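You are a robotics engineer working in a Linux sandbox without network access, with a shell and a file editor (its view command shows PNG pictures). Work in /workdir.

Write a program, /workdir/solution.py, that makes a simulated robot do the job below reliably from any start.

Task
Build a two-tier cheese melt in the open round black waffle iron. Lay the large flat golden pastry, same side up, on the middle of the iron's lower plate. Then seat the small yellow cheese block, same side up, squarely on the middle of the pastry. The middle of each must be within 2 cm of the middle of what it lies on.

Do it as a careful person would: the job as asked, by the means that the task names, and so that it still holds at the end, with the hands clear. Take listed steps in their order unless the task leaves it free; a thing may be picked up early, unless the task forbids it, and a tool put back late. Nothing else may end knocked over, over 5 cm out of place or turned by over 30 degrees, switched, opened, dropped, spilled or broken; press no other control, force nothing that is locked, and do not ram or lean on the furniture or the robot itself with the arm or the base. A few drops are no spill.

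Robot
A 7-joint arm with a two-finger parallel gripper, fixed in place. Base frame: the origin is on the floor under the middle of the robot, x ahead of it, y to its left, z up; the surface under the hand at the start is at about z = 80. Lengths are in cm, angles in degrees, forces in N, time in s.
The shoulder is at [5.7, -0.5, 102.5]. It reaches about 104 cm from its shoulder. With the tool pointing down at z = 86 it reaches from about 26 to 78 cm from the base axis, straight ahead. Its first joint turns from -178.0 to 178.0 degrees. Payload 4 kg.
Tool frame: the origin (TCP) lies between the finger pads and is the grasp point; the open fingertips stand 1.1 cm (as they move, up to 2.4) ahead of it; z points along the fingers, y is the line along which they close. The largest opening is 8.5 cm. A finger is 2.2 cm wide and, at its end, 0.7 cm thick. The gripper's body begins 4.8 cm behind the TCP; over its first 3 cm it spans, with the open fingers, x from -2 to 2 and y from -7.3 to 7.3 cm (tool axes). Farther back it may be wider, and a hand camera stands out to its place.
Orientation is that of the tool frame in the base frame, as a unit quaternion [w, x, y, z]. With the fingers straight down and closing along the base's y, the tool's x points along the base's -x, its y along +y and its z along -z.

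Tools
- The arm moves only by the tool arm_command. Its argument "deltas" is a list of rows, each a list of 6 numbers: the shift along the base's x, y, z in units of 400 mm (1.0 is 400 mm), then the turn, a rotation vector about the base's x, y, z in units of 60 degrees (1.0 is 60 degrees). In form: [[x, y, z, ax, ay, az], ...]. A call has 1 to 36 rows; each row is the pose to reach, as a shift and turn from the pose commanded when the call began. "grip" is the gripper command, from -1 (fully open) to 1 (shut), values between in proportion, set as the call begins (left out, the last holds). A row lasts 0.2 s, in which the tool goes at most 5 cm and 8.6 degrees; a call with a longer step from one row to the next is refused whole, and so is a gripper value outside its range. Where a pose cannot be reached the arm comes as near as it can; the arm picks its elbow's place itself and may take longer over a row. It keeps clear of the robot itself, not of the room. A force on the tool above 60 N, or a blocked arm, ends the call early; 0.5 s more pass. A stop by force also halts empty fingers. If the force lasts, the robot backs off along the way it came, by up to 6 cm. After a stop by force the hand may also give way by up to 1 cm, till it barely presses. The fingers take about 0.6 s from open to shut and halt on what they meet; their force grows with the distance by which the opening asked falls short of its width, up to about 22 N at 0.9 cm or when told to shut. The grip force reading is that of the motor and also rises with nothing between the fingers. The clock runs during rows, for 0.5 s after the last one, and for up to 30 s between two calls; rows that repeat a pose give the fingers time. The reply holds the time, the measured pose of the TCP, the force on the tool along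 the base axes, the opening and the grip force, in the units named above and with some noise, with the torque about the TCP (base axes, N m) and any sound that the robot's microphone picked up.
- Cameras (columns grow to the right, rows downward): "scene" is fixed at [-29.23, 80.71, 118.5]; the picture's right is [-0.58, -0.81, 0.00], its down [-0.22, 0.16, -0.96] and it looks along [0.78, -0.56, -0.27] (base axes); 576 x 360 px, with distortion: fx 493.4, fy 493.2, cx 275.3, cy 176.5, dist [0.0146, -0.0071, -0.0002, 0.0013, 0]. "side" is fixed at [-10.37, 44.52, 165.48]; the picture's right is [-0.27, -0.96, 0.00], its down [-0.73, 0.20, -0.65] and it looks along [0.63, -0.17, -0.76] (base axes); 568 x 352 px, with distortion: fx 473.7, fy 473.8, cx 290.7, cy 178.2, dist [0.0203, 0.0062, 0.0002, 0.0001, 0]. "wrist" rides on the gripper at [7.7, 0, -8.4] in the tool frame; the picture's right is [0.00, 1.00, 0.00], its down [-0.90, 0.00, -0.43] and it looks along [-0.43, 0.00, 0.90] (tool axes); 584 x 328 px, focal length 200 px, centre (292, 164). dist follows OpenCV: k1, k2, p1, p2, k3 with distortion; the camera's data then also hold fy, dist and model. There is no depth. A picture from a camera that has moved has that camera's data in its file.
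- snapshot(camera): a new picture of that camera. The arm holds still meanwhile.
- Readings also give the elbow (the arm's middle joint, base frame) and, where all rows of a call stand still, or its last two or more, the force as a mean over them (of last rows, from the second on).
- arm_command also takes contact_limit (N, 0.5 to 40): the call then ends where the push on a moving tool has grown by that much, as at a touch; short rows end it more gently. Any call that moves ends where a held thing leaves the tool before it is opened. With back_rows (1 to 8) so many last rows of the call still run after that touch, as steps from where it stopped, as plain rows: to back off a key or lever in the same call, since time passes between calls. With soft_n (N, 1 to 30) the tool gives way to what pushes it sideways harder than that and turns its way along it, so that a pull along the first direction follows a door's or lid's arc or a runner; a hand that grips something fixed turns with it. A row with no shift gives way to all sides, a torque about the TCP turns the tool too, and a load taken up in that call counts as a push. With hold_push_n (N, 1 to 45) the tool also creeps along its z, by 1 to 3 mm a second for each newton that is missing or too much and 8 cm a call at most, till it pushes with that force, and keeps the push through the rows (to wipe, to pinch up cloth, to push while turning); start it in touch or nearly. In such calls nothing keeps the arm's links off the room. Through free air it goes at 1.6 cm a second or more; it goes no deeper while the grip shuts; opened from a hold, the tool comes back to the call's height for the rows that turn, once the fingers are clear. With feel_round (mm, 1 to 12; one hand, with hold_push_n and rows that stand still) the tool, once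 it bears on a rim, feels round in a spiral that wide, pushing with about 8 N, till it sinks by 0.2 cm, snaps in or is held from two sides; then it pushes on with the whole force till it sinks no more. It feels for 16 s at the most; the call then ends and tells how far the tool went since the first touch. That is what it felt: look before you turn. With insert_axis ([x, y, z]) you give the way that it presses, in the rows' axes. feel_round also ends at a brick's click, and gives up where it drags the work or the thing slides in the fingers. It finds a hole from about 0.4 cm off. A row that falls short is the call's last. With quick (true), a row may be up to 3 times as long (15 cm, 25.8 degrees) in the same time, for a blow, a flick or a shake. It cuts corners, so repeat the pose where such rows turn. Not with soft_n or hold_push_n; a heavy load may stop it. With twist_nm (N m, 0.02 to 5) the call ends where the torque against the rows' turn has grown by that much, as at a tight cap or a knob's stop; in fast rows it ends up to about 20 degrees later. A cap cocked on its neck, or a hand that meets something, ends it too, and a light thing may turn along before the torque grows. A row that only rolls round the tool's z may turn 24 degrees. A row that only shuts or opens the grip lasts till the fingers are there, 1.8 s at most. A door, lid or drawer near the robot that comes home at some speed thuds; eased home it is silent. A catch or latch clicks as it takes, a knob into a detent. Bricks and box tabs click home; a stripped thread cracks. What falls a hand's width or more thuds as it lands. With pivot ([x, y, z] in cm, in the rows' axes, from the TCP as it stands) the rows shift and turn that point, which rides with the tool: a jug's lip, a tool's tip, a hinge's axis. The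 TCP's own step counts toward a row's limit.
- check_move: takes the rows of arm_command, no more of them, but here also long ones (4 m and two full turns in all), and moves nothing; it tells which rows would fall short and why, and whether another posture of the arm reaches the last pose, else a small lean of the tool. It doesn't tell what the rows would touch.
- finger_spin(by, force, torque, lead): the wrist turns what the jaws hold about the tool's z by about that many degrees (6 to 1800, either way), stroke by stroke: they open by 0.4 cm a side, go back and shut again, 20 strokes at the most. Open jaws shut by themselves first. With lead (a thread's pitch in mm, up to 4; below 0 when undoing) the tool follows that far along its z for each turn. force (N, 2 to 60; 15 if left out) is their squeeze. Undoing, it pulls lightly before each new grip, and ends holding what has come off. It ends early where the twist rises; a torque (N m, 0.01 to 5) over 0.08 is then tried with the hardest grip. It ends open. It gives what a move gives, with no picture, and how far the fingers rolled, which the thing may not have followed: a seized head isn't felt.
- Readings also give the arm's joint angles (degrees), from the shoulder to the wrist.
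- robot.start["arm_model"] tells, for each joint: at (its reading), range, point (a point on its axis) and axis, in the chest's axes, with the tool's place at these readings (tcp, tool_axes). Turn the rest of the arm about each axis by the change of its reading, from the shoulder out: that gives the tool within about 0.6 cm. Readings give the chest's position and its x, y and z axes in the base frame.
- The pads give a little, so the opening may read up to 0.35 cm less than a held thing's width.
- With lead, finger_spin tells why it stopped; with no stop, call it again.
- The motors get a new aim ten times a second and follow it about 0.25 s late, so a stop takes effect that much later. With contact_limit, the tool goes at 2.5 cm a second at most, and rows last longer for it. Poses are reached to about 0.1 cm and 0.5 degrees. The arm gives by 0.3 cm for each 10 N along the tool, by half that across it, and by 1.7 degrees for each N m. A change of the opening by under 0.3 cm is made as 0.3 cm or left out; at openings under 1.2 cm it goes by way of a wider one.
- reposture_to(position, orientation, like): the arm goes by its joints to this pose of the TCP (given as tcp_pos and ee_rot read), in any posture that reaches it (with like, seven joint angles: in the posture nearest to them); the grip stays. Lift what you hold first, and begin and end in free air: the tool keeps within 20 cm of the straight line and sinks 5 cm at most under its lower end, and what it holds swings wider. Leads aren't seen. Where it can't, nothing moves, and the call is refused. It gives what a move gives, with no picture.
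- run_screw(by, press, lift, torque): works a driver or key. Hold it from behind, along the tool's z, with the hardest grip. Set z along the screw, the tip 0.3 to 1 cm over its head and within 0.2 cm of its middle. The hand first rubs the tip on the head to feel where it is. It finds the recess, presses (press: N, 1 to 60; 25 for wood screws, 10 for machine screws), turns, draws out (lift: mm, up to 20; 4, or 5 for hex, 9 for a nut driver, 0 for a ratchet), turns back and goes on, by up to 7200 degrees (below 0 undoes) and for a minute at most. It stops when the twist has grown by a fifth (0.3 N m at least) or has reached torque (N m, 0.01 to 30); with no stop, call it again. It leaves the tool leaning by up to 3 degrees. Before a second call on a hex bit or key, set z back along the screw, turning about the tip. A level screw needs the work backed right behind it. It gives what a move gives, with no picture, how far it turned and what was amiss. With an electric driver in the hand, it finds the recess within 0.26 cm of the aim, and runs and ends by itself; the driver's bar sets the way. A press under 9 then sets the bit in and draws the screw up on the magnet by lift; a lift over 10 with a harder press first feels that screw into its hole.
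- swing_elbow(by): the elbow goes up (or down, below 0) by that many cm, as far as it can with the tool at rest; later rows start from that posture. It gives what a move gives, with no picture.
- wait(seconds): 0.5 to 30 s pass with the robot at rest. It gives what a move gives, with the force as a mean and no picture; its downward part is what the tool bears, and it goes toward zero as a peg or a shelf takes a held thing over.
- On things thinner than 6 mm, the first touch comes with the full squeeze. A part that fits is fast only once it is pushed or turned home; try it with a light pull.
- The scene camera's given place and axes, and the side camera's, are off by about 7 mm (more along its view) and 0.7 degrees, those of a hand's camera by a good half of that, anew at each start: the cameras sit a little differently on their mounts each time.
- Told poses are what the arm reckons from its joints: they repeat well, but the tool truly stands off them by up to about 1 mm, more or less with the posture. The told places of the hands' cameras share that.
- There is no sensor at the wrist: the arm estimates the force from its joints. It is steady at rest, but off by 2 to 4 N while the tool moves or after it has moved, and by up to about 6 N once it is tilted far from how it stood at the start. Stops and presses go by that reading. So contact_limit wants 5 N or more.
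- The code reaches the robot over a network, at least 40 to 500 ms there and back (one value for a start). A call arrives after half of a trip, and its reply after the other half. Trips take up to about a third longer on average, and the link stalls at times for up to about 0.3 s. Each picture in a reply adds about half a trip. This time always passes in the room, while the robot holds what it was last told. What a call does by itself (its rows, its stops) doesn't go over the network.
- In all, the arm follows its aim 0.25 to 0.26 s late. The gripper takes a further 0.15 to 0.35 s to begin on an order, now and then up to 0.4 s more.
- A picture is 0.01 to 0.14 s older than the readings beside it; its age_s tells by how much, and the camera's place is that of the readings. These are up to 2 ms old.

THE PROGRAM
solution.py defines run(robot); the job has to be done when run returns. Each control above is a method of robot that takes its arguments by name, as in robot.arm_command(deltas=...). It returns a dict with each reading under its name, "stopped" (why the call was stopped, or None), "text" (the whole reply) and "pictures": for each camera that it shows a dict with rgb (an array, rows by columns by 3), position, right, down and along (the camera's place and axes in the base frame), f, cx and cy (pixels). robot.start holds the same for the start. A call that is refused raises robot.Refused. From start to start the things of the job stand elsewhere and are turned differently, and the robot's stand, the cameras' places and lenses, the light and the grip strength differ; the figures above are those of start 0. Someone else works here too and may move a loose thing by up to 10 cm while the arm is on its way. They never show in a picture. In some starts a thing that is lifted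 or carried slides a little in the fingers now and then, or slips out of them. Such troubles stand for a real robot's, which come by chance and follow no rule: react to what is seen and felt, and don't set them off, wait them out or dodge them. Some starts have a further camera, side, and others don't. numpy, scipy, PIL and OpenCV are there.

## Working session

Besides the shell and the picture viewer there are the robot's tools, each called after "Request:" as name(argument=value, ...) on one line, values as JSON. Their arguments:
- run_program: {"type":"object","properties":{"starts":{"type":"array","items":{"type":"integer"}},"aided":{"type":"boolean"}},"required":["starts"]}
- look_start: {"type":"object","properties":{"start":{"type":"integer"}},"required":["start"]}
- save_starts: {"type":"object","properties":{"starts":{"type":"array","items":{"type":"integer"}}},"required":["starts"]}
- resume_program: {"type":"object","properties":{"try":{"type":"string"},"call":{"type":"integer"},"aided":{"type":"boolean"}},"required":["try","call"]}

Start 0 reads:
time: 0.0
tcp_pos: [47.59, 9.7, 104.3]
ee_rot: [0.0, 0.0, 1.0, 0.0]
contact_force: [0.0, 0.0, 0.0]
moment: [0.0, 0.0, 0.0]
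opening: 8.52
grasp_force: 0.1
joint angles: [-29.3, 32.2, -70.6, 85.6, 30.3, 83.6, 138.2]
elbow: [24.61, -11.61, 138.4]
chest position: [0.02, 0.01, 102.49]
chest axes: [[1.0, -0.0002, 0.0], [0.0002, 1.0, 0.0], [0.0, 0.0, 1.0]]
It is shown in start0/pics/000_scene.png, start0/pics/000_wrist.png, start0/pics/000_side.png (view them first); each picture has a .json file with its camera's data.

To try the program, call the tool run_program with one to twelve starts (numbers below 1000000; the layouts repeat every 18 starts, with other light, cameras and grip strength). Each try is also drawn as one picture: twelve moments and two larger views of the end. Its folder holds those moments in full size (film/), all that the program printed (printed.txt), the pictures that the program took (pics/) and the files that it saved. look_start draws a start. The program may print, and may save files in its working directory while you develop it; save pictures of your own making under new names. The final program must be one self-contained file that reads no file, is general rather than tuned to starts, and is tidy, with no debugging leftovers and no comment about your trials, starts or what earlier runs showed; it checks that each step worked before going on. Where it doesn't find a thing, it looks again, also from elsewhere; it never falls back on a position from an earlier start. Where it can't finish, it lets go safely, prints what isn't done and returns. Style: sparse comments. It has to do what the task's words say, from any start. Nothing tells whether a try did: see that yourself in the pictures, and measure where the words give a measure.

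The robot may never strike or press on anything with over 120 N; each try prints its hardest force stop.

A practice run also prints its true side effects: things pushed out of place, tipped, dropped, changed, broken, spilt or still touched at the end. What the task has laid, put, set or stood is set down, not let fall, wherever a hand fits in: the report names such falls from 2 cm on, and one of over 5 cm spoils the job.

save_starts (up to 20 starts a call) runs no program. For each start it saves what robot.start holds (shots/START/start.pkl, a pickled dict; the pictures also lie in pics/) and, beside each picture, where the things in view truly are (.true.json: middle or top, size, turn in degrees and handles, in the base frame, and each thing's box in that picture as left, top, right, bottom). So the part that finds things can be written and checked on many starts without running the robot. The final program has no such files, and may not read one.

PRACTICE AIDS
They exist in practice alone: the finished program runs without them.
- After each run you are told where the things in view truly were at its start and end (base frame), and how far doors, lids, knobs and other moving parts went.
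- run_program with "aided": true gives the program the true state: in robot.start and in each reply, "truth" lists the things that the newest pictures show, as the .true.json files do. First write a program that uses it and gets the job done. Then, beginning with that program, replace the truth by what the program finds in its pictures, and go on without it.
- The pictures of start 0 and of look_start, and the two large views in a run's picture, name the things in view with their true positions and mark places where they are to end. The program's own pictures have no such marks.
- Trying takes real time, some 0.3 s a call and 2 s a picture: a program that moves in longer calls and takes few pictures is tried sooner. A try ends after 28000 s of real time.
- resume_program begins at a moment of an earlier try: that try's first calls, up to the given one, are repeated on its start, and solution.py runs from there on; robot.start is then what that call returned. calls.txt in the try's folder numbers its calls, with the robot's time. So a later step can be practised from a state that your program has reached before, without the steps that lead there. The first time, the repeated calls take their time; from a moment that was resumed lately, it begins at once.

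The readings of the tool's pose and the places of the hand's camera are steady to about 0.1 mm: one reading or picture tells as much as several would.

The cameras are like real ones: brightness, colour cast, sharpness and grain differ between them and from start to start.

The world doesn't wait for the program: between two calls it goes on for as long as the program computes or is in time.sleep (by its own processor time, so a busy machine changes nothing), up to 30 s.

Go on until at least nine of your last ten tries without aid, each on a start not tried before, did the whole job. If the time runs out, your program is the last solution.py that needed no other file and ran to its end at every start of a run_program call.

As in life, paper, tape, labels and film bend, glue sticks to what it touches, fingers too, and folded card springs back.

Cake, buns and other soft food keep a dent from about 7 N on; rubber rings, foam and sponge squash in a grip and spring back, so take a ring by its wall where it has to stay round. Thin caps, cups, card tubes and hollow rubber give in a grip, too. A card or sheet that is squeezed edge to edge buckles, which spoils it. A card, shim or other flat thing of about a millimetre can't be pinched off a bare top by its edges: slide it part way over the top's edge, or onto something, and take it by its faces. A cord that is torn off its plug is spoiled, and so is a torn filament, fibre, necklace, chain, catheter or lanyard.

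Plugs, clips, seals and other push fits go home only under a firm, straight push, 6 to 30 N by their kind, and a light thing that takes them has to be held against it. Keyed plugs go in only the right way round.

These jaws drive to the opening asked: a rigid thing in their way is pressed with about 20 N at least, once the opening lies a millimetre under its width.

```bash
cd /workdir; ls -laR . | head -50; for f in start0/pics/*.json; do echo $f; cat $f; echo; done; nproc; free -g; python3 -c "import cv2, scipy, numpy; print(cv2.__version__, scipy.__version__, numpy.__version__)"; pip list 2>/dev/null
```

```text
.:
total 16
drwxr-xr-x  4 agent agent 4096 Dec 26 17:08 .
drwxr-xr-x 22 root  root  4096 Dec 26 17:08 ..
drwxr-xr-x  2 agent agent 4096 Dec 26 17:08 pics
drwxr-xr-x  3 agent agent 4096 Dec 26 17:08 start0

./pics:
total 8
drwxr-xr-x 2 agent agent 4096 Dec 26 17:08 .
drwxr-xr-x 4 agent agent 4096 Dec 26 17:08 ..

./start0:
total 12
drwxr-xr-x 3 agent agent 4096 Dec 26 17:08 .
drwxr-xr-x 4 agent agent 4096 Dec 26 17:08 ..
drwxr-xr-x 2 agent agent 4096 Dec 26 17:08 pics

./start0/pics:
total 916
drwxr-xr-x 2 agent agent   4096 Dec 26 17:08 .
drwxr-xr-x 3 agent agent   4096 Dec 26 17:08 ..
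-rw-r--r-- 1 agent agent    276 Jan  1  1970 000_scene.json
-rw-r--r-- 1 agent agent 331192 Jan  1  1970 000_scene.png
-rw-r--r-- 1 agent agent    273 Jan  1  1970 000_side.json
-rw-r--r-- 1 agent agent 338650 Jan  1  1970 000_side.png
-rw-r--r-- 1 agent agent    193 Jan  1  1970 000_wrist.json
-rw-r--r-- 1 agent agent 244868 Jan  1  1970 000_wrist.png
start0/pics/000_scene.json
{"position": [-29.23, 80.71, 118.5], "right": [-0.5849, -0.8111, 0.0], "down": [-0.2222, 0.1602, -0.9618], "along": [0.7801, -0.5625, -0.2739], "f": 493.4, "cx": 275.3, "cy": 176.5, "fy": 493.2, "dist": [0.0146, -0.0071, -0.0002, 0.0013, 0], "model": "radial", "age_s": 0.048}
start0/pics/000_side.json
{"position": [-10.37, 44.52, 165.48], "right": [-0.2682, -0.9634, 0.0], "down": [-0.7314, 0.2036, -0.6509], "along": [0.627, -0.1746, -0.7592], "f": 473.7, "cx": 290.7, "cy": 178.2, "fy": 473.8, "dist": [0.0203, 0.0062, 0.0002, 0.0001, 0], "model": "radial", "age_s": 0.05}
start0/pics/000_wrist.json
{"position": [39.91, 9.67, 112.74], "right": [0.0014, 1.0, 0.0005], "down": [0.9023, -0.0015, 0.4312], "along": [0.4312, -0.0001, -0.9023], "f": 200.1, "cx": 292.0, "cy": 164.0, "age_s": 0.026}
2
               total        used        free      shared  buff/cache   available
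Mem:               3           0           3           0           0           3
Swap:              0           0           0
4.12.0 1.16.1 2.3.5
```

View /workdir/start0/pics/000_scene.png

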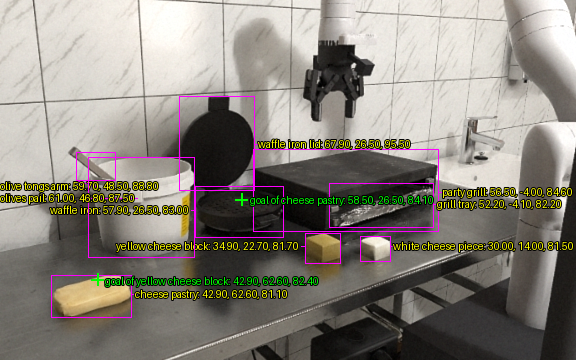

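View /workdir/start0/pics/000_wrist.png

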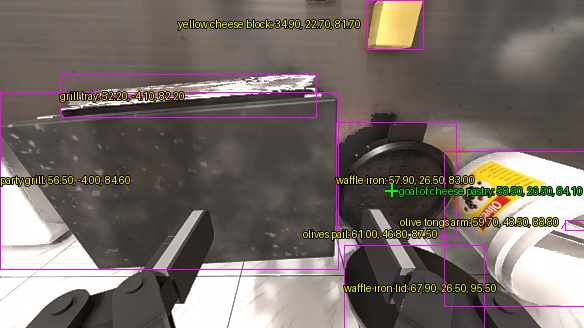

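View /workdir/start0/pics/000_side.png

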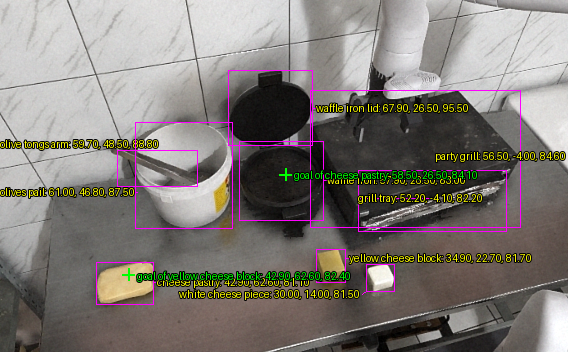

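Request:
save_starts(starts=[0,1,2,3,4,5,6,7,8,9,10,11,12,13,14,15,16,17])

```text
shots/0: start.pkl, pics/000_scene.true.json, pics/000_wrist.true.json, pics/000_side.true.json
shots/1: start.pkl, pics/000_scene.true.json, pics/000_wrist.true.json, pics/000_side.true.json
shots/2: start.pkl, pics/000_scene.true.json, pics/000_wrist.true.json, pics/000_side.true.json
shots/3: start.pkl, pics/000_scene.true.json, pics/000_wrist.true.json, pics/000_side.true.json
shots/4: start.pkl, pics/000_scene.true.json, pics/000_wrist.true.json, pics/000_side.true.json
shots/5: start.pkl, pics/000_scene.true.json, pics/000_wrist.true.json, pics/000_side.true.json
shots/6: start.pkl, pics/000_scene.true.json, pics/000_wrist.true.json, pics/000_side.true.json
shots/7: start.pkl, pics/000_scene.true.json, pics/000_wrist.true.json, pics/000_side.true.json
shots/8: start.pkl, pics/000_scene.true.json, pics/000_wrist.true.json, pics/000_side.true.json
shots/9: start.pkl, pics/000_scene.true.json, pics/000_wrist.true.json, pics/000_side.true.json
shots/10: start.pkl, pics/000_scene.true.json, pics/000_wrist.true.json, pics/000_side.true.json
shots/11: start.pkl, pics/000_scene.true.json, pics/000_wrist.true.json, pics/000_side.true.json
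shots/12: start.pkl, pics/000_scene.true.json, pics/000_wrist.true.json, pics/000_side.true.json
shots/13: start.pkl, pics/000_scene.true.json, pics/000_wrist.true.json, pics/000_side.true.json
shots/14: start.pkl, pics/000_scene.true.json, pics/000_wrist.true.json, pics/000_side.true.json
shots/15: start.pkl, pics/000_scene.true.json, pics/000_wrist.true.json, pics/000_side.true.json
shots/16: start.pkl, pics/000_scene.true.json, pics/000_wrist.true.json, pics/000_side.true.json
shots/17: start.pkl, pics/000_scene.true.json, pics/000_wrist.true.json, pics/000_side.true.json
```

```bash
cd /workdir; ls -R shots/0; cat shots/0/pics/000_scene.true.json; echo; python3 -c "
import pickle
s=pickle.load(open('shots/0/start.pkl','rb'))
for k,v in s.items():
    if k=='pictures':
        for c,p in v.items(): print(c,{a:(b if a!='rgb' else b.shape) for a,b in p.items()})
    else: print(k,repr(v))
"
```

```text
shots/0:
pics
start.pkl

shots/0/pics:
000_scene.json
000_scene.png
000_scene.true.json
000_side.json
000_side.png
000_side.true.json
000_wrist.json
000_wrist.png
000_wrist.true.json
{"time_s": 0.0, "things": [{"name": "cheese pastry", "centre": [42.9, 62.6, 81.1], "size": [11.0, 7.0, 2.2], "yaw": -90.0, "tilt": 0, "foot_top_z": [80.0, 82.2], "box": [51, 275, 131, 317]}, {"name": "waffle iron plate", "top": [58.5, 26.5, 84.1], "size": [12.0, 12.0], "yaw": -90.0}, {"name": "yellow cheese block", "centre": [34.9, 22.7, 81.7], "size": [5.0, 4.5, 3.5], "yaw": -2.0, "tilt": 0, "foot_top_z": [80.0, 83.5], "box": [305, 233, 340, 263]}, {"name": "party grill", "centre": [56.5, -4.0, 84.6], "size": [40.0, 25.0, 9.2], "yaw": -86.0, "tilt": 0, "foot_top_z": [80.0, 89.2], "box": [253, 149, 438, 231]}, {"name": "grill tray", "centre": [52.2, -4.1, 82.2], "handles": [[42.0, -5.0, 83.2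]], "moves": "slides", "axis": [-1.0, -0.07, 0.0], "now": 0.0, "shut_open": [0.0, 19.0], "box": [329, 183, 433, 227]}, {"name": "waffle iron lid", "centre": [67.9, 26.5, 95.5], "handles": [[66.3, 26.5, 106.3]], "moves": "turns", "axis": [0.0, 1.0, 0.0], "pivot": [68.1, 26.5, 85.6], "now": 84.0, "shut_open": [0.0, 84.0], "box": [179, 96, 254, 190]}, {"name": "white cheese piece", "centre": [30.0, 14.0, 81.5], "size": [4.5, 4.0, 3.0], "yaw": -90.0, "tilt": 0, "foot_top_z": [80.0, 83.0], "box": [360, 236, 390, 261]}, {"name": "waffle iron", "centre": [57.9, 26.5, 83.0], "size": [18.8, 22.3, 6.0], "yaw": -90.0, "tilt": 0, "foot_top_z": [80.0, 86.0], "box": [195, 186, 283, 237]}, {"name": "olive tongs arm", "centre": [59.7, 48.5, 88.8], "moves": "turns", "axis": [0.06, -0.72, 0.69], "pivot": [61.0, 58.8, 99.5], "now": -0.0, "shut_open": [0.0, 7.0], "box": [76, 152, 115, 180]}, {"name": "olives pail", "centre": [61.0, 46.8, 87.5], "size": [18.8, 17.9, 15.0], "yaw": -28.0, "tilt": 0, "foot_top_z": [80.0, 95.0], "box": [88, 157, 194, 257]}]}
stopped None
text 'time: 0.0\ntcp_pos: [47.59, 9.7, 104.3]\nee_rot: [0.0, 0.0, 1.0, 0.0]\ncontact_force: [0.0, 0.0, 0.0]\nmoment: [0.0, 0.0, 0.0]\nopening: 8.52\ngrasp_force: 0.1\njoint angles: [-29.3, 32.2, -70.6, 85.6, 30.3, 83.6, 138.2]\nelbow: [24.61, -11.61, 138.4]\nchest position: [0.02, 0.01, 102.49]\nchest axes: [[1.0, -0.0002, 0.0], [0.0002, 1.0, 0.0], [0.0, 0.0, 1.0]]'
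time 0.0
tcp_pos [47.59, 9.7, 104.3]
ee_rot [0.0, 0.0, 1.0, 0.0]
contact_force [0.0, 0.0, 0.0]
moment [0.0, 0.0, 0.0]
opening 8.52
grasp_force 0.1
joint angles [-29.3, 32.2, -70.6, 85.6, 30.3, 83.6, 138.2]
elbow [24.61, -11.61, 138.4]
chest position [0.02, 0.01, 102.49]
chest axes [[1.0, -0.0002, 0.0], [0.0002, 1.0, 0.0], [0.0, 0.0, 1.0]]
scene {'position': array([-29.23,  80.71, 118.5 ]), 'right': array([-0.5849, -0.8111,  0.    ]), 'down': array([-0.2222,  0.1602, -0.9618]), 'along': array([ 0.7801, -0.5625, -0.2739]), 'f': 493.4, 'cx': 275.3, 'cy': 176.5, 'fy': 493.2, 'dist': array([ 0.0146, -0.0071, -0.0002,  0.0013,  0.    ]), 'model': 'radial', 'age_s': 0.048, 'rgb': (360, 576, 3)}
wrist {'position': array([ 39.91,   9.67, 112.74]), 'right': array([1.4e-03, 1.0e+00, 5.0e-04]), 'down': array([ 0.9023, -0.0015,  0.4312]), 'along': array([ 4.312e-01, -1.000e-04, -9.023e-01]), 'f': 200.1, 'cx': 292.0, 'cy': 164.0, 'age_s': 0.026, 'rgb': (328, 584, 3)}
side {'position': array([-10.37,  44.52, 165.48]), 'right': array([-0.2682, -0.9634,  0.    ]), 'down': array([-0.7314,  0.2036, -0.6509]), 'along': array([ 0.627 , -0.1746, -0.7592]), 'f': 473.7, 'cx': 290.7, 'cy': 178.2, 'fy': 473.8, 'dist': array([0.0203, 0.0062, 0.0002, 0.0001, 0.    ]), 'model': 'radial', 'age_s': 0.05, 'rgb': (352, 568, 3)}
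arm_model {'at': [-29.34, 32.16, -70.55, 85.56, 30.33, 83.55, 138.22], 'range': [[-175.0, 175.0], [-126.0, 126.0], [-175.0, 175.0], [2.0, 145.0], [-175.0, 175.0], [-117.0, 117.0], [-175.0, 175.0]], 'point': [[6.0, 0.0, -12.84], [5.74, -0.47, 0.0], [15.19, -6.51, 17.81], [24.61, -11.57, 35.94], [39.73, 2.66, 33.94], [47.57, 9.68, 32.76], [47.57, 9.71, 16.02]], 'axis': [[0.0, 0.0, 1.0], [0.49, 0.8717, 0.0], [-0.4641, 0.2608, -0.8465], [-0.5327, 0.6814, 0.502], [-0.7415, -0.6617, 0.1112], [-0.6658, 0.7461, 0.0001], [-0.0007, -0.0007, 1.0]], 'slides': [False, False, False, False, False, False, False], 'tcp': [47.58, 9.72, 1.81], 'tool_axes': [[-1.0, 0.0006, -0.0007], [0.0006, 1.0, 0.0007], [0.0007, 0.0007, -1.0]]}
```

```bash
cd /workdir; mkdir -p dev; cat > dev/mont.py <<'E'
import pickle,sys,cv2,numpy as np
def mont(ims,cols,w=None,h=None):
    w=w or max(i.shape[1] for i in ims); h=h or max(i.shape[0] for i in ims)
    rows=(len(ims)+cols-1)//cols
    M=np.zeros((rows*h,cols*w,3),np.uint8)
    for k,i in enumerate(ims):
        i=i[:h,:w]
        M[k//cols*h:k//cols*h+i.shape[0],k%cols*w:k%cols*w+i.shape[1]]=i
    return M
if __name__=='__main__':
    st=[int(a) for a in sys.argv[3:]]
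    cam=sys.argv[1]
    ims=[]
    for s in st:
        d=pickle.load(open(f'shots/{s}/start.pkl','rb'))
        if cam not in d['pictures']: continue
        im=np.ascontiguousarray(d['pictures'][cam]['rgb'][:,:,::-1])
        cv2.putText(im,str(s),(5,20),0,0.7,(0,0,255),2)
        ims.append(im)
    cv2.imwrite(sys.argv[2],mont(ims,3))
E
python3 dev/mont.py scene dev/a.png 0 1 2 3 4 5 6 7 8; python3 dev/mont.py scene dev/b.png 9 10 11 12 13 14 15 16 17; python3 dev/mont.py wrist dev/c.png 0 1 2 3 4 5 6 7 8;python3 dev/mont.py wrist dev/d.png 9 10 11 12 13 14 15 16 17; python3 dev/mont.py side dev/e.png 0 1 2 3 4 5 6 7 8; python3 dev/mont.py side dev/f.png 9 10 11 12 13 14 15 16 17
```

```text
(no output)
```

View /workdir/dev/a.png

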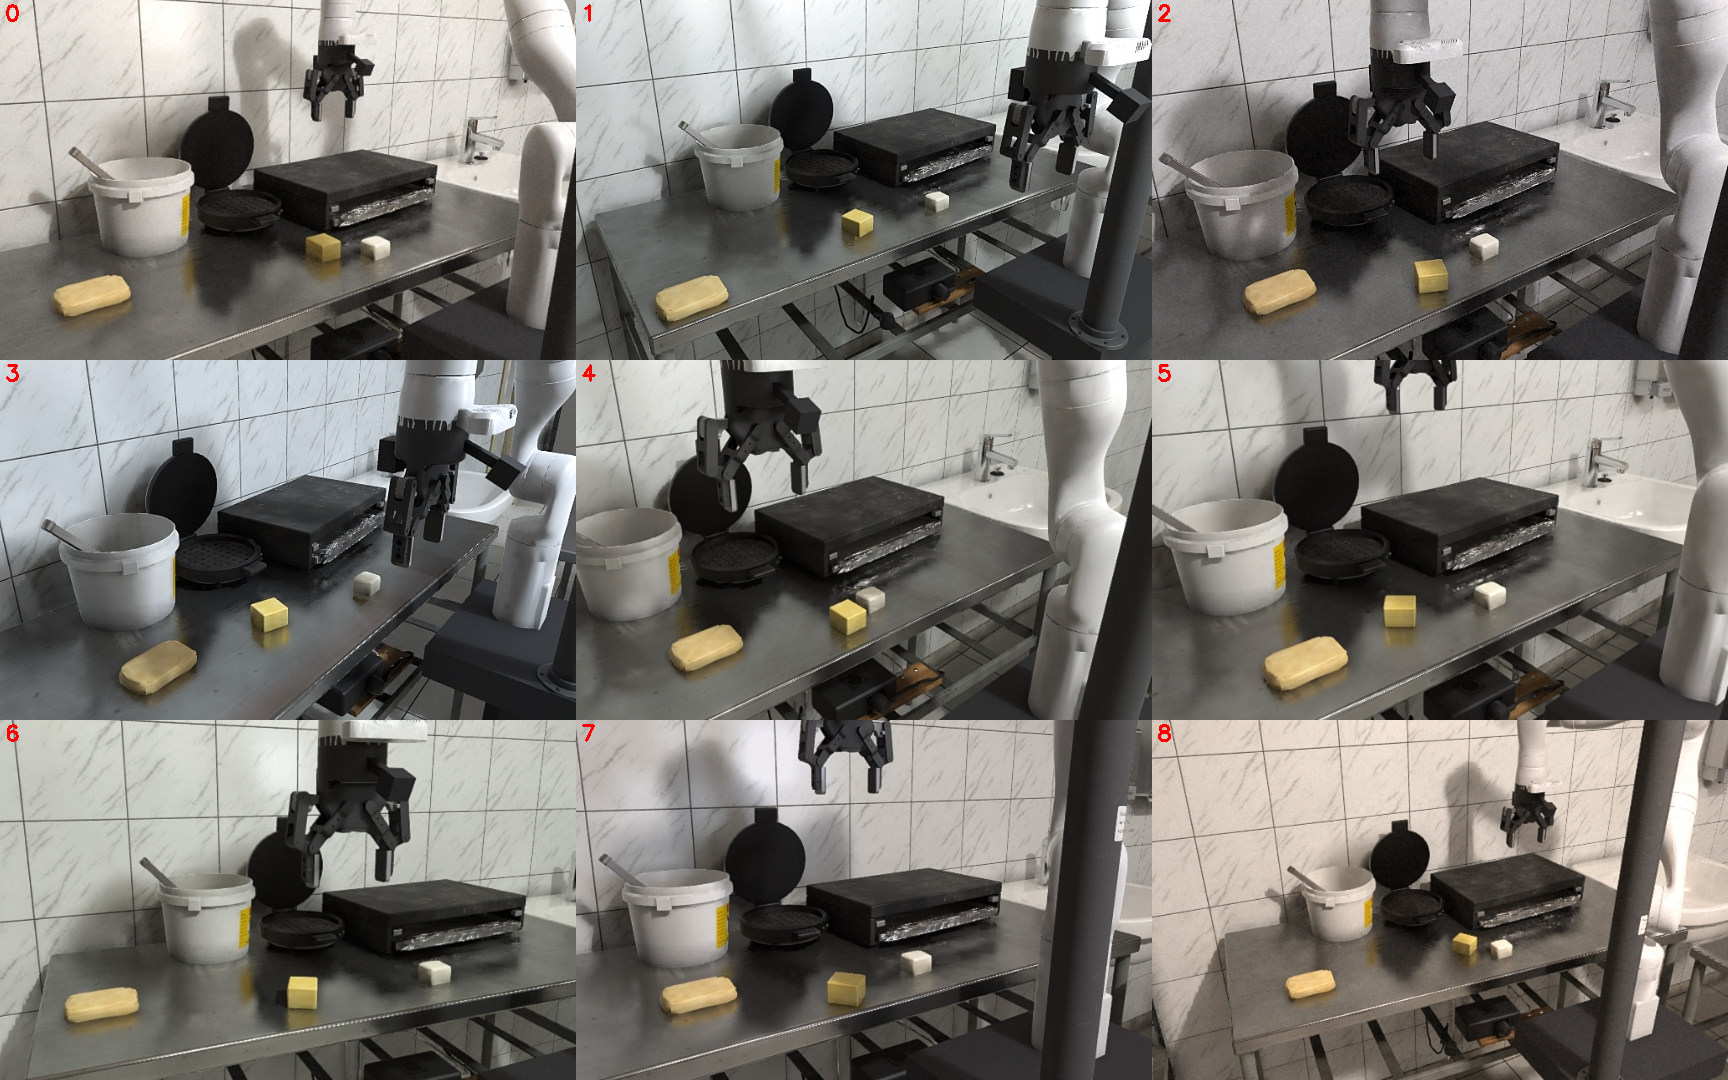

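View /workdir/dev/b.png

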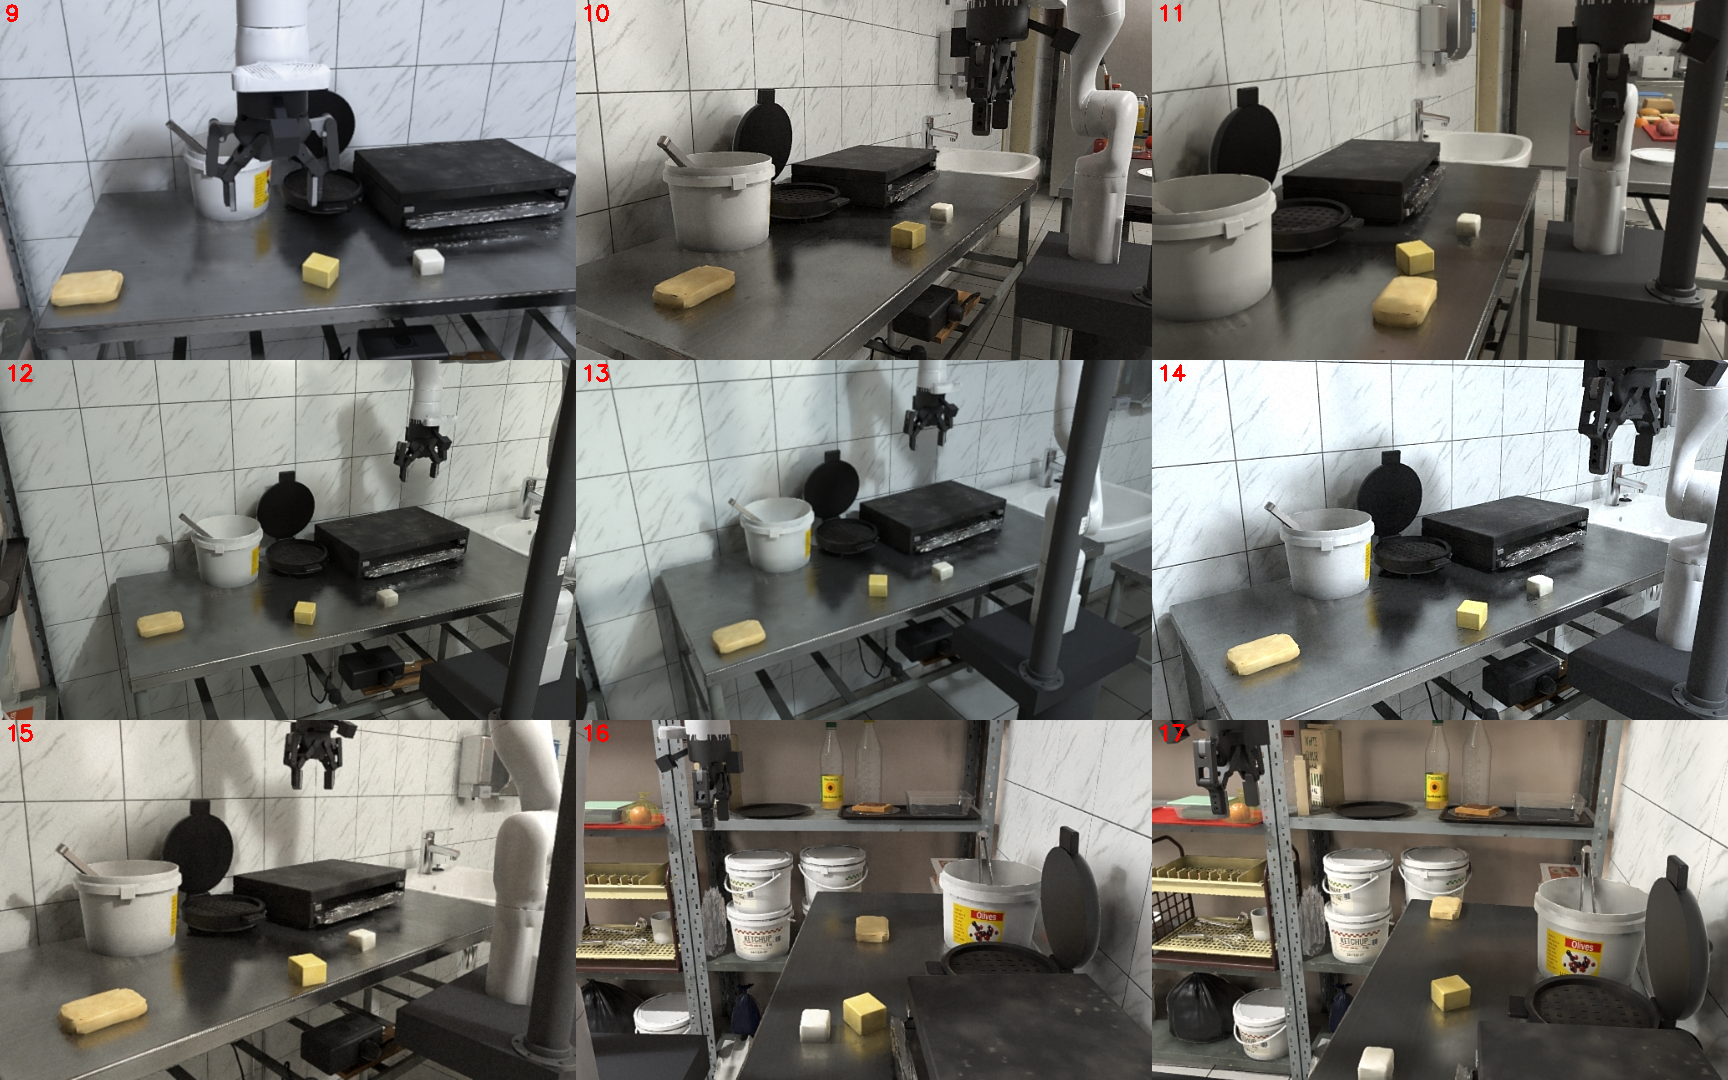

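View /workdir/dev/c.png

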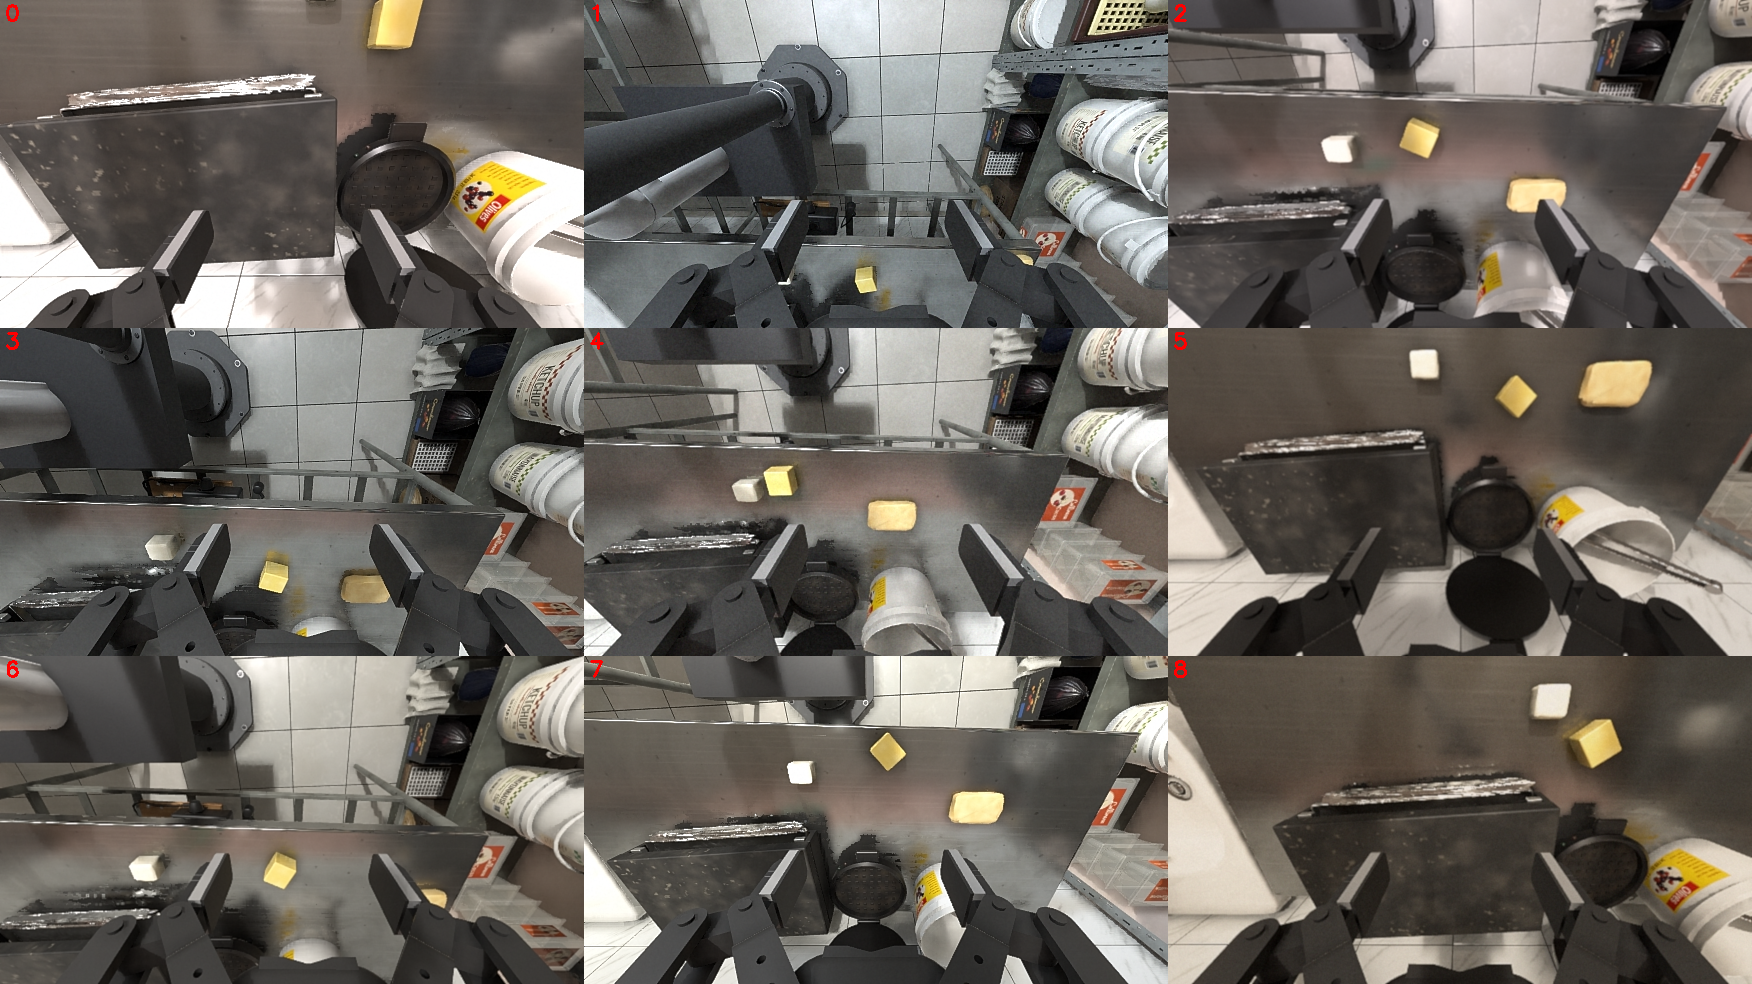

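```bash
cd /workdir; cat > dev/tr.py <<'E'
import pickle,json,glob,sys
def truth(s):
    T={}
    for f in sorted(glob.glob(f'/workdir/shots/{s}/pics/*.true.json')):
        for t in json.load(open(f))['things']: T.setdefault(t['name'],t)
    return T
if __name__=='__main__':
  for s in map(int,sys.argv[1:]):
    d=pickle.load(open(f'shots/{s}/start.pkl','rb'))
    T=truth(s)
    print(s,'tcp',d['tcp_pos'],d['ee_rot'],'chest',d['chest position'],'cams',{k:list(map(float,v['position'])) for k,v in d['pictures'].items() if k!='wrist'})
    print('    ',' | '.join(f"{n[:9]}{n[-3:]} {t.get('centre',t.get('top'))} {t.get('size','') if 'chee' in n else ''} {t.get('yaw',t.get('now'))}" for n,t in sorted(T.items()) if n not in('grill tray',)))
E
python3 dev/tr.py $(seq 0 17)
```

```text
0 tcp [47.59, 9.7, 104.3] [0.0, 0.0, 1.0, 0.0] chest [0.02, 0.01, 102.49] cams {'scene': [-29.23, 80.71, 118.5], 'side': [-10.37, 44.52, 165.48]}
     cheese patry [42.9, 62.6, 81.1] [11.0, 7.0, 2.2] -90.0 | olive tonarm [59.7, 48.5, 88.8]  -0.0 | olives paail [61.0, 46.8, 87.5]  -28.0 | party griill [56.5, -4.0, 84.6]  -86.0 | waffle irron [57.9, 26.5, 83.0]  -90.0 | waffle irlid [67.9, 26.5, 95.5]  84.0 | waffle irate [58.5, 26.5, 84.1]  -90.0 | white cheece [30.0, 14.0, 81.5] [4.5, 4.0, 3.0] -90.0 | yellow chock [34.9, 22.7, 81.7] [5.0, 4.5, 3.5] -2.0
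1 tcp [-4.1, 37.35, 106.5] [0.0, 0.0, 1.0, 0.0] chest [0.01, -0.02, 102.47] cams {'scene': [-36.2, 89.27, 129.12], 'side': [37.11, 97.42, 167.76]}
     cheese patry [33.0, 70.9, 81.1] [11.0, 7.0, 2.2] -90.0 | waffle irate [63.5, 26.5, 84.1]  -90.0 | yellow chock [36.6, 35.1, 81.7] [5.0, 4.5, 3.5] 14.0
2 tcp [30.11, 34.77, 105.42] [0.001, -0.001, 1.0, 0.0] chest [0.0, 0.0, 102.49] cams {'scene': [-23.06, 68.95, 129.97], 'side': [64.46, 90.58, 149.13]}
     cheese patry [45.0, 49.3, 81.1] [11.0, 7.0, 2.2] -90.0 | olive tonngs [66.6, 50.4, 90.7]  -85.0 | olive tonarm [64.7, 48.5, 88.8]  -0.0 | olives paail [66.0, 46.8, 87.5]  -28.0 | waffle irron [62.8, 26.5, 83.0]  -90.0 | waffle irlid [72.9, 26.5, 95.5]  84.0 | waffle irate [63.5, 26.5, 84.1]  -90.0 | white cheece [35.0, 14.0, 81.5] [4.5, 4.0, 3.0] -90.0 | yellow chock [32.9, 27.9, 81.7] [5.0, 4.5, 3.5] -115.0
3 tcp [11.06, 44.67, 103.19] [0.0, -0.002, 1.0, 0.0] chest [-0.01, 0.0, 102.46] cams {'scene': [-7.99, 96.11, 125.28], 'side': [57.98, -15.8, 148.18]}
     cheese patry [41.9, 60.5, 81.1] [11.0, 7.0, 2.2] -90.0 | waffle irate [58.5, 31.5, 84.1]  -90.0 | white cheece [30.0, 19.0, 81.5] [4.5, 4.0, 3.0] -90.0 | yellow chock [37.3, 40.3, 81.7] [5.0, 4.5, 3.5] -110.0
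4 tcp [29.58, 35.57, 110.94] [0.0, 0.001, 1.0, 0.0] chest [-0.01, -0.01, 102.51] cams {'scene': [-18.8, 63.21, 129.17], 'side': [25.82, -41.89, 140.66]}
     cheese patry [46.5, 38.7, 81.1] [11.0, 7.0, 2.2] -90.0 | waffle irate [68.5, 21.5, 84.1]  -90.0 | white cheece [40.0, 9.0, 81.5] [4.5, 4.0, 3.0] -90.0 | yellow chock [37.7, 16.4, 81.7] [5.0, 4.5, 3.5] -179.0
5 tcp [47.28, 19.89, 112.76] [0.0, 0.001, 1.0, 0.0] chest [-0.01, 0.01, 102.47] cams {'scene': [-17.18, 69.92, 120.81], 'side': [67.56, 70.01, 158.65]}
     cheese patry [37.8, 47.0, 81.1] [11.0, 7.0, 2.2] -90.0 | olive tonngs [66.6, 50.4, 90.7]  -85.0 | olive tonarm [64.7, 48.5, 88.8]  -0.0 | olives paail [66.0, 46.8, 87.5]  -28.0 | party griill [61.5, -4.0, 84.6]  -86.0 | waffle irron [62.9, 26.5, 83.0]  -90.0 | waffle irlid [72.9, 26.5, 95.5]  84.0 | waffle irate [63.5, 26.5, 84.1]  -90.0 | white cheece [35.0, 14.0, 81.5] [4.5, 4.0, 3.0] -90.0 | yellow chock [39.8, 29.6, 81.7] [5.0, 4.5, 3.5] -129.0
6 tcp [17.5, 42.55, 103.55] [0.0, 0.0, 1.0, 0.0] chest [-0.0, -0.01, 102.47] cams {'scene': [-30.35, 70.89, 113.42], 'side': [6.62, 76.72, 160.94]}
     cheese patry [44.7, 69.2, 81.1] [11.0, 7.0, 2.2] -90.0 | waffle irate [63.5, 26.5, 84.1]  -90.0 | white cheece [35.0, 14.0, 81.5] [4.5, 4.0, 3.0] -90.0 | yellow chock [35.1, 39.7, 81.7] [5.0, 4.5, 3.5] 152.0
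7 tcp [29.42, 23.5, 112.07] [0.0, 0.0, 1.0, 0.0] chest [0.02, 0.02, 102.48] cams {'scene': [-34.8, 62.35, 113.35], 'side': [47.03, -27.55, 153.97]}
     cheese patry [37.9, 45.1, 81.1] [11.0, 7.0, 2.2] -90.0 | olive tonngs [61.6, 45.4, 90.7]  -85.0 | olive tonarm [59.7, 43.5, 88.8]  -0.0 | waffle irron [57.9, 21.5, 83.0]  -90.0 | waffle irlid [67.9, 21.5, 95.5]  84.0 | waffle irate [58.5, 21.5, 84.1]  -90.0 | white cheece [30.0, 9.0, 81.5] [4.5, 4.0, 3.0] -90.0 | yellow chock [26.1, 25.8, 81.7] [5.0, 4.5, 3.5] -138.0
8 tcp [45.04, 1.73, 105.32] [0.001, 0.0, 1.0, 0.0] chest [0.0, 0.01, 102.47] cams {'scene': [-56.02, 73.53, 143.7], 'side': [1.01, 91.09, 138.99]}
     cheese patry [40.4, 61.1, 81.1] [11.0, 7.0, 2.2] -90.0 | party griill [61.5, -4.0, 84.6]  -86.0 | waffle irron [62.9, 26.5, 83.0]  -90.0 | waffle irlid [72.9, 26.5, 95.5]  84.0 | waffle irate [63.5, 26.5, 84.1]  -90.0 | white cheece [35.0, 14.0, 81.5] [4.5, 4.0, 3.0] -90.0 | yellow chock [40.4, 21.6, 81.7] [5.0, 4.5, 3.5] -144.0
9 tcp [15.72, 44.49, 105.49] [0.0, 0.0, 1.0, 0.0] chest [-0.01, 0.02, 102.47] cams {'scene': [-34.34, 51.39, 130.1], 'side': [43.83, -24.64, 147.39]}
     cheese patry [36.8, 72.6, 81.1] [11.0, 7.0, 2.2] -90.0 | waffle irate [63.5, 26.5, 84.1]  -90.0 | white cheece [35.0, 14.0, 81.5] [4.5, 4.0, 3.0] -90.0 | yellow chock [34.7, 33.6, 81.7] [5.0, 4.5, 3.5] -127.0
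10 tcp [16.97, 42.78, 103.79] [0.001, 0.001, 1.0, 0.0] chest [-0.01, 0.02, 102.47] cams {'scene': [0.8, 106.25, 109.52], 'side': [51.76, 90.91, 158.58]}
     cheese patry [52.2, 61.6, 81.1] [11.0, 7.0, 2.2] -90.0 | waffle irate [63.5, 21.5, 84.1]  -90.0 | white cheece [35.0, 9.0, 81.5] [4.5, 4.0, 3.0] -90.0 | yellow chock [34.4, 28.0, 81.7] [5.0, 4.5, 3.5] -97.0
11 tcp [9.74, 44.33, 104.05] [0.0, 0.001, 1.0, 0.0] chest [-0.01, -0.0, 102.48] cams {'scene': [13.29, 99.95, 114.21], 'side': [38.3, -22.88, 153.48]}
     cheese patry [32.7, 43.1, 81.1] [11.0, 7.0, 2.2] -90.0 | waffle irate [58.5, 26.5, 84.1]  -90.0 | white cheece [30.0, 14.0, 81.5] [4.5, 4.0, 3.0] -90.0 | yellow chock [35.1, 31.5, 81.7] [5.0, 4.5, 3.5] 132.0
12 tcp [45.81, 4.58, 109.33] [0.001, 0.0, 1.0, -0.001] chest [-0.0, 0.0, 102.49] cams {'scene': [-58.9, 85.02, 143.09], 'side': [-14.23, 46.21, 160.08]}
     cheese patry [45.4, 74.8, 81.1] [11.0, 7.0, 2.2] -90.0 | party griill [61.5, 1.0, 84.6]  -86.0 | waffle irron [62.9, 31.5, 83.0]  -90.0 | waffle irlid [72.9, 31.5, 95.5]  84.0 | waffle irate [63.5, 31.5, 84.1]  -90.0 | white cheece [35.0, 19.0, 81.5] [4.5, 4.0, 3.0] -90.0 | yellow chock [35.6, 41.7, 81.7] [5.0, 4.5, 3.5] 145.0
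13 tcp [45.05, 9.13, 111.36] [-0.001, 0.0, 1.0, 0.0] chest [-0.01, 0.01, 102.48] cams {'scene': [-57.14, 92.53, 143.38], 'side': [22.31, 96.89, 157.78]}
     cheese patry [30.6, 69.4, 81.1] [11.0, 7.0, 2.2] -90.0 | party griill [56.5, -4.0, 84.6]  -86.0 | waffle irron [57.9, 26.5, 83.0]  -90.0 | waffle irlid [67.9, 26.5, 95.5]  84.0 | waffle irate [58.5, 26.5, 84.1]  -90.0 | white cheece [30.0, 14.0, 81.5] [4.5, 4.0, 3.0] -90.0 | yellow chock [31.8, 33.1, 81.7] [5.0, 4.5, 3.5] -34.0
14 tcp [0.18, 37.61, 113.27] [-0.001, 0.0, 1.0, 0.0] chest [-0.0, 0.0, 102.5] cams {'scene': [-32.42, 91.4, 121.68], 'side': [57.17, 95.16, 159.28]}
     cheese patry [39.8, 69.9, 81.1] [11.0, 7.0, 2.2] -90.0 | waffle irate [58.5, 26.5, 84.1]  -90.0 | yellow chock [27.9, 35.3, 81.7] [5.0, 4.5, 3.5] -60.0
15 tcp [43.67, 14.56, 111.12] [0.001, 0.001, 1.0, 0.002] chest [0.02, -0.0, 102.48] cams {'scene': [-26.82, 88.53, 111.11], 'side': [14.37, 86.46, 160.62]}
     cheese patry [34.7, 64.3, 81.1] [11.0, 7.0, 2.2] -90.0 | olive tonarm [59.7, 48.5, 88.8]  -0.0 | olives paail [61.0, 46.8, 87.5]  -28.0 | party griill [56.5, -4.0, 84.6]  -86.0 | waffle irron [57.8, 26.5, 83.0]  -90.0 | waffle irlid [67.9, 26.5, 95.5]  84.0 | waffle irate [58.5, 26.5, 84.1]  -90.0 | white cheece [30.0, 14.0, 81.5] [4.5, 4.0, 3.0] -90.0 | yellow chock [25.4, 34.2, 81.7] [5.0, 4.5, 3.5] 164.0
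16 tcp [14.03, 43.8, 105.35] [0.0, 0.0, 1.0, 0.0] chest [-0.01, -0.01, 102.47] cams {'scene': [41.55, -46.65, 120.69], 'side': [55.87, 86.38, 151.54]}
     cheese patry [43.0, 50.9, 81.1] [11.0, 7.0, 2.2] -90.0 | waffle irate [63.5, 26.5, 84.1]  -90.0 | white cheece [35.0, 14.0, 81.5] [4.5, 4.0, 3.0] -90.0 | yellow chock [41.9, 16.9, 81.7] [5.0, 4.5, 3.5] -56.0
17 tcp [10.93, 35.94, 111.6] [0.0, -0.001, 1.0, -0.001] chest [-0.02, -0.01, 102.47] cams {'scene': [49.01, -31.24, 124.17], 'side': [54.88, -22.81, 192.15]}
     cheese patry [37.9, 76.4, 81.1] [11.0, 7.0, 2.2] -90.0 | waffle irate [63.5, 31.5, 84.1]  -90.0 | white cheece [35.0, 19.0, 81.5] [4.5, 4.0, 3.0] -90.0 | yellow chock [42.8, 37.6, 81.7] [5.0, 4.5, 3.5] -147.0
```

View /workdir/dev/e.png

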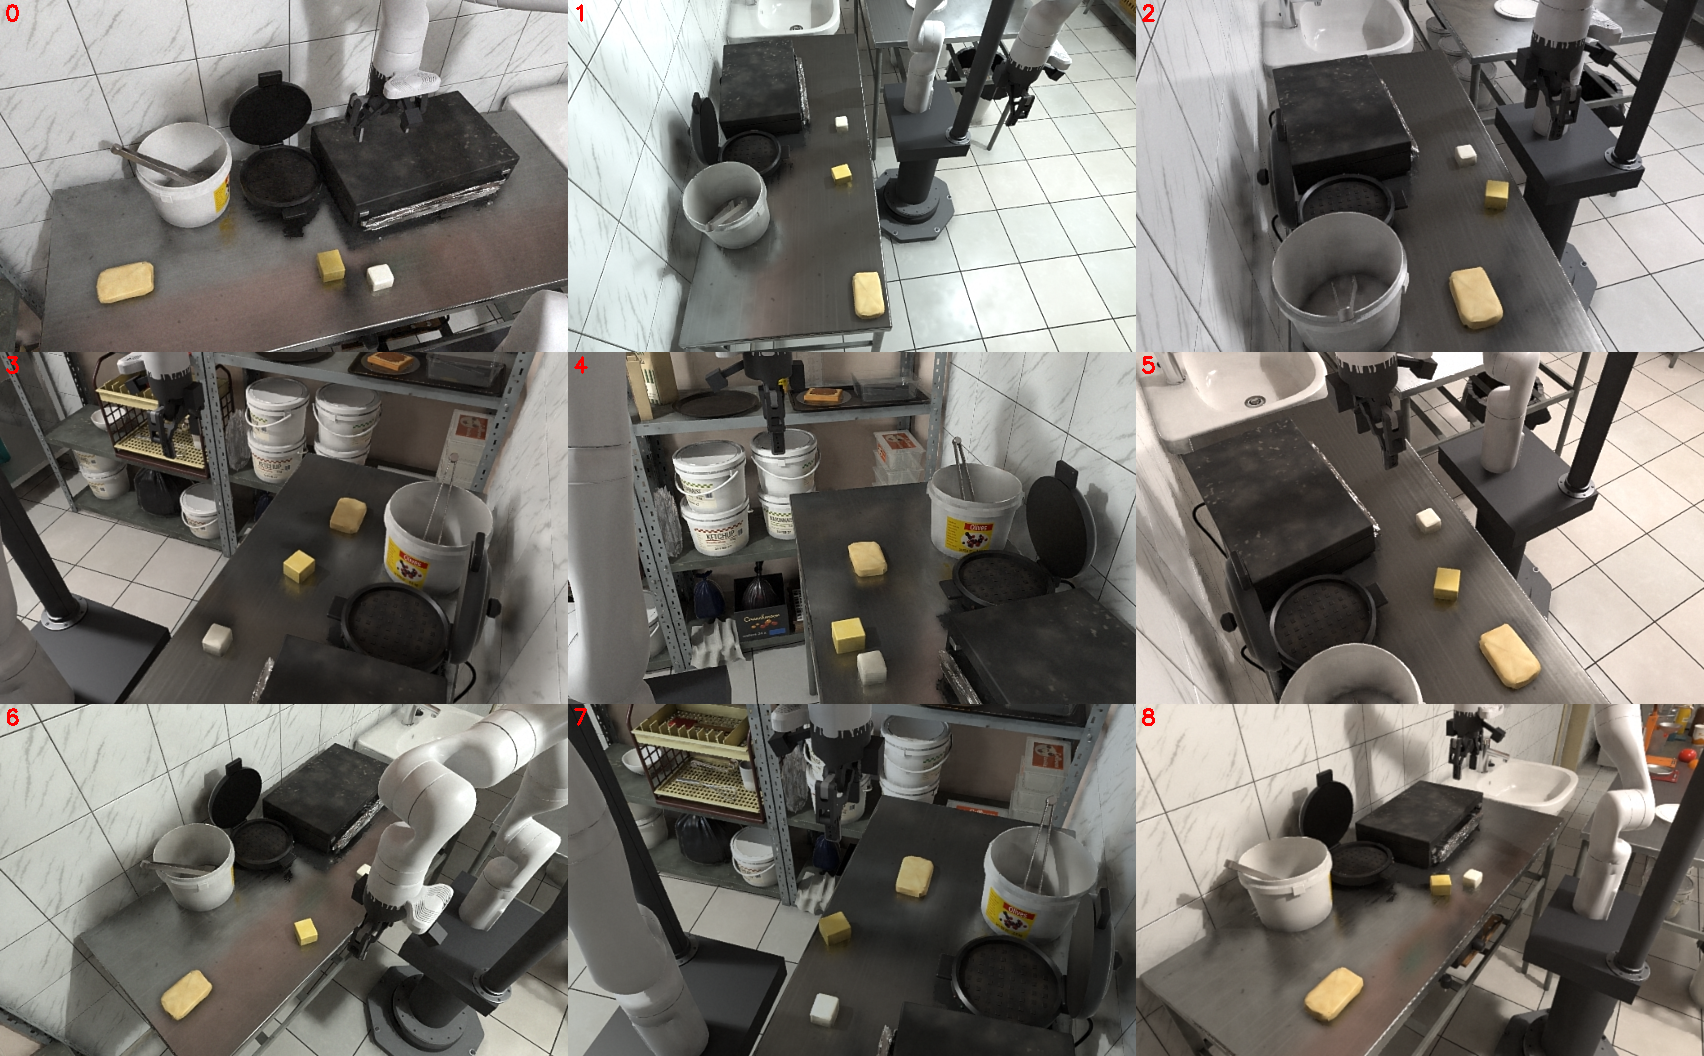

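```bash
cd /workdir; python3 -c "
import cv2,numpy as np
a=cv2.imread('shots/0/pics/000_wrist.png')[100:260,320:480]
b=cv2.imread('shots/5/pics/000_wrist.png')[110:270,240:400]
c=cv2.imread('shots/0/pics/000_side.png')[70:230,200:360]
d=cv2.imread('shots/11/pics/000_scene.png')[130:290,70:230]
e=cv2.imread('shots/5/pics/000_wrist.png')[0:160,320:480]
f=cv2.imread('shots/3/pics/000_scene.png')[200:360,100:260]
g=lambda x:cv2.resize(((x/255.)**0.55*255).astype(np.uint8),None,fx=3.5,fy=3.5,interpolation=cv2.INTER_CUBIC)
cv2.imwrite('dev/a.png',np.vstack([np.hstack([g(a),g(b),g(c)]),np.hstack([g(d),g(e),g(f)])]))
"
```

```text
(no output)
```

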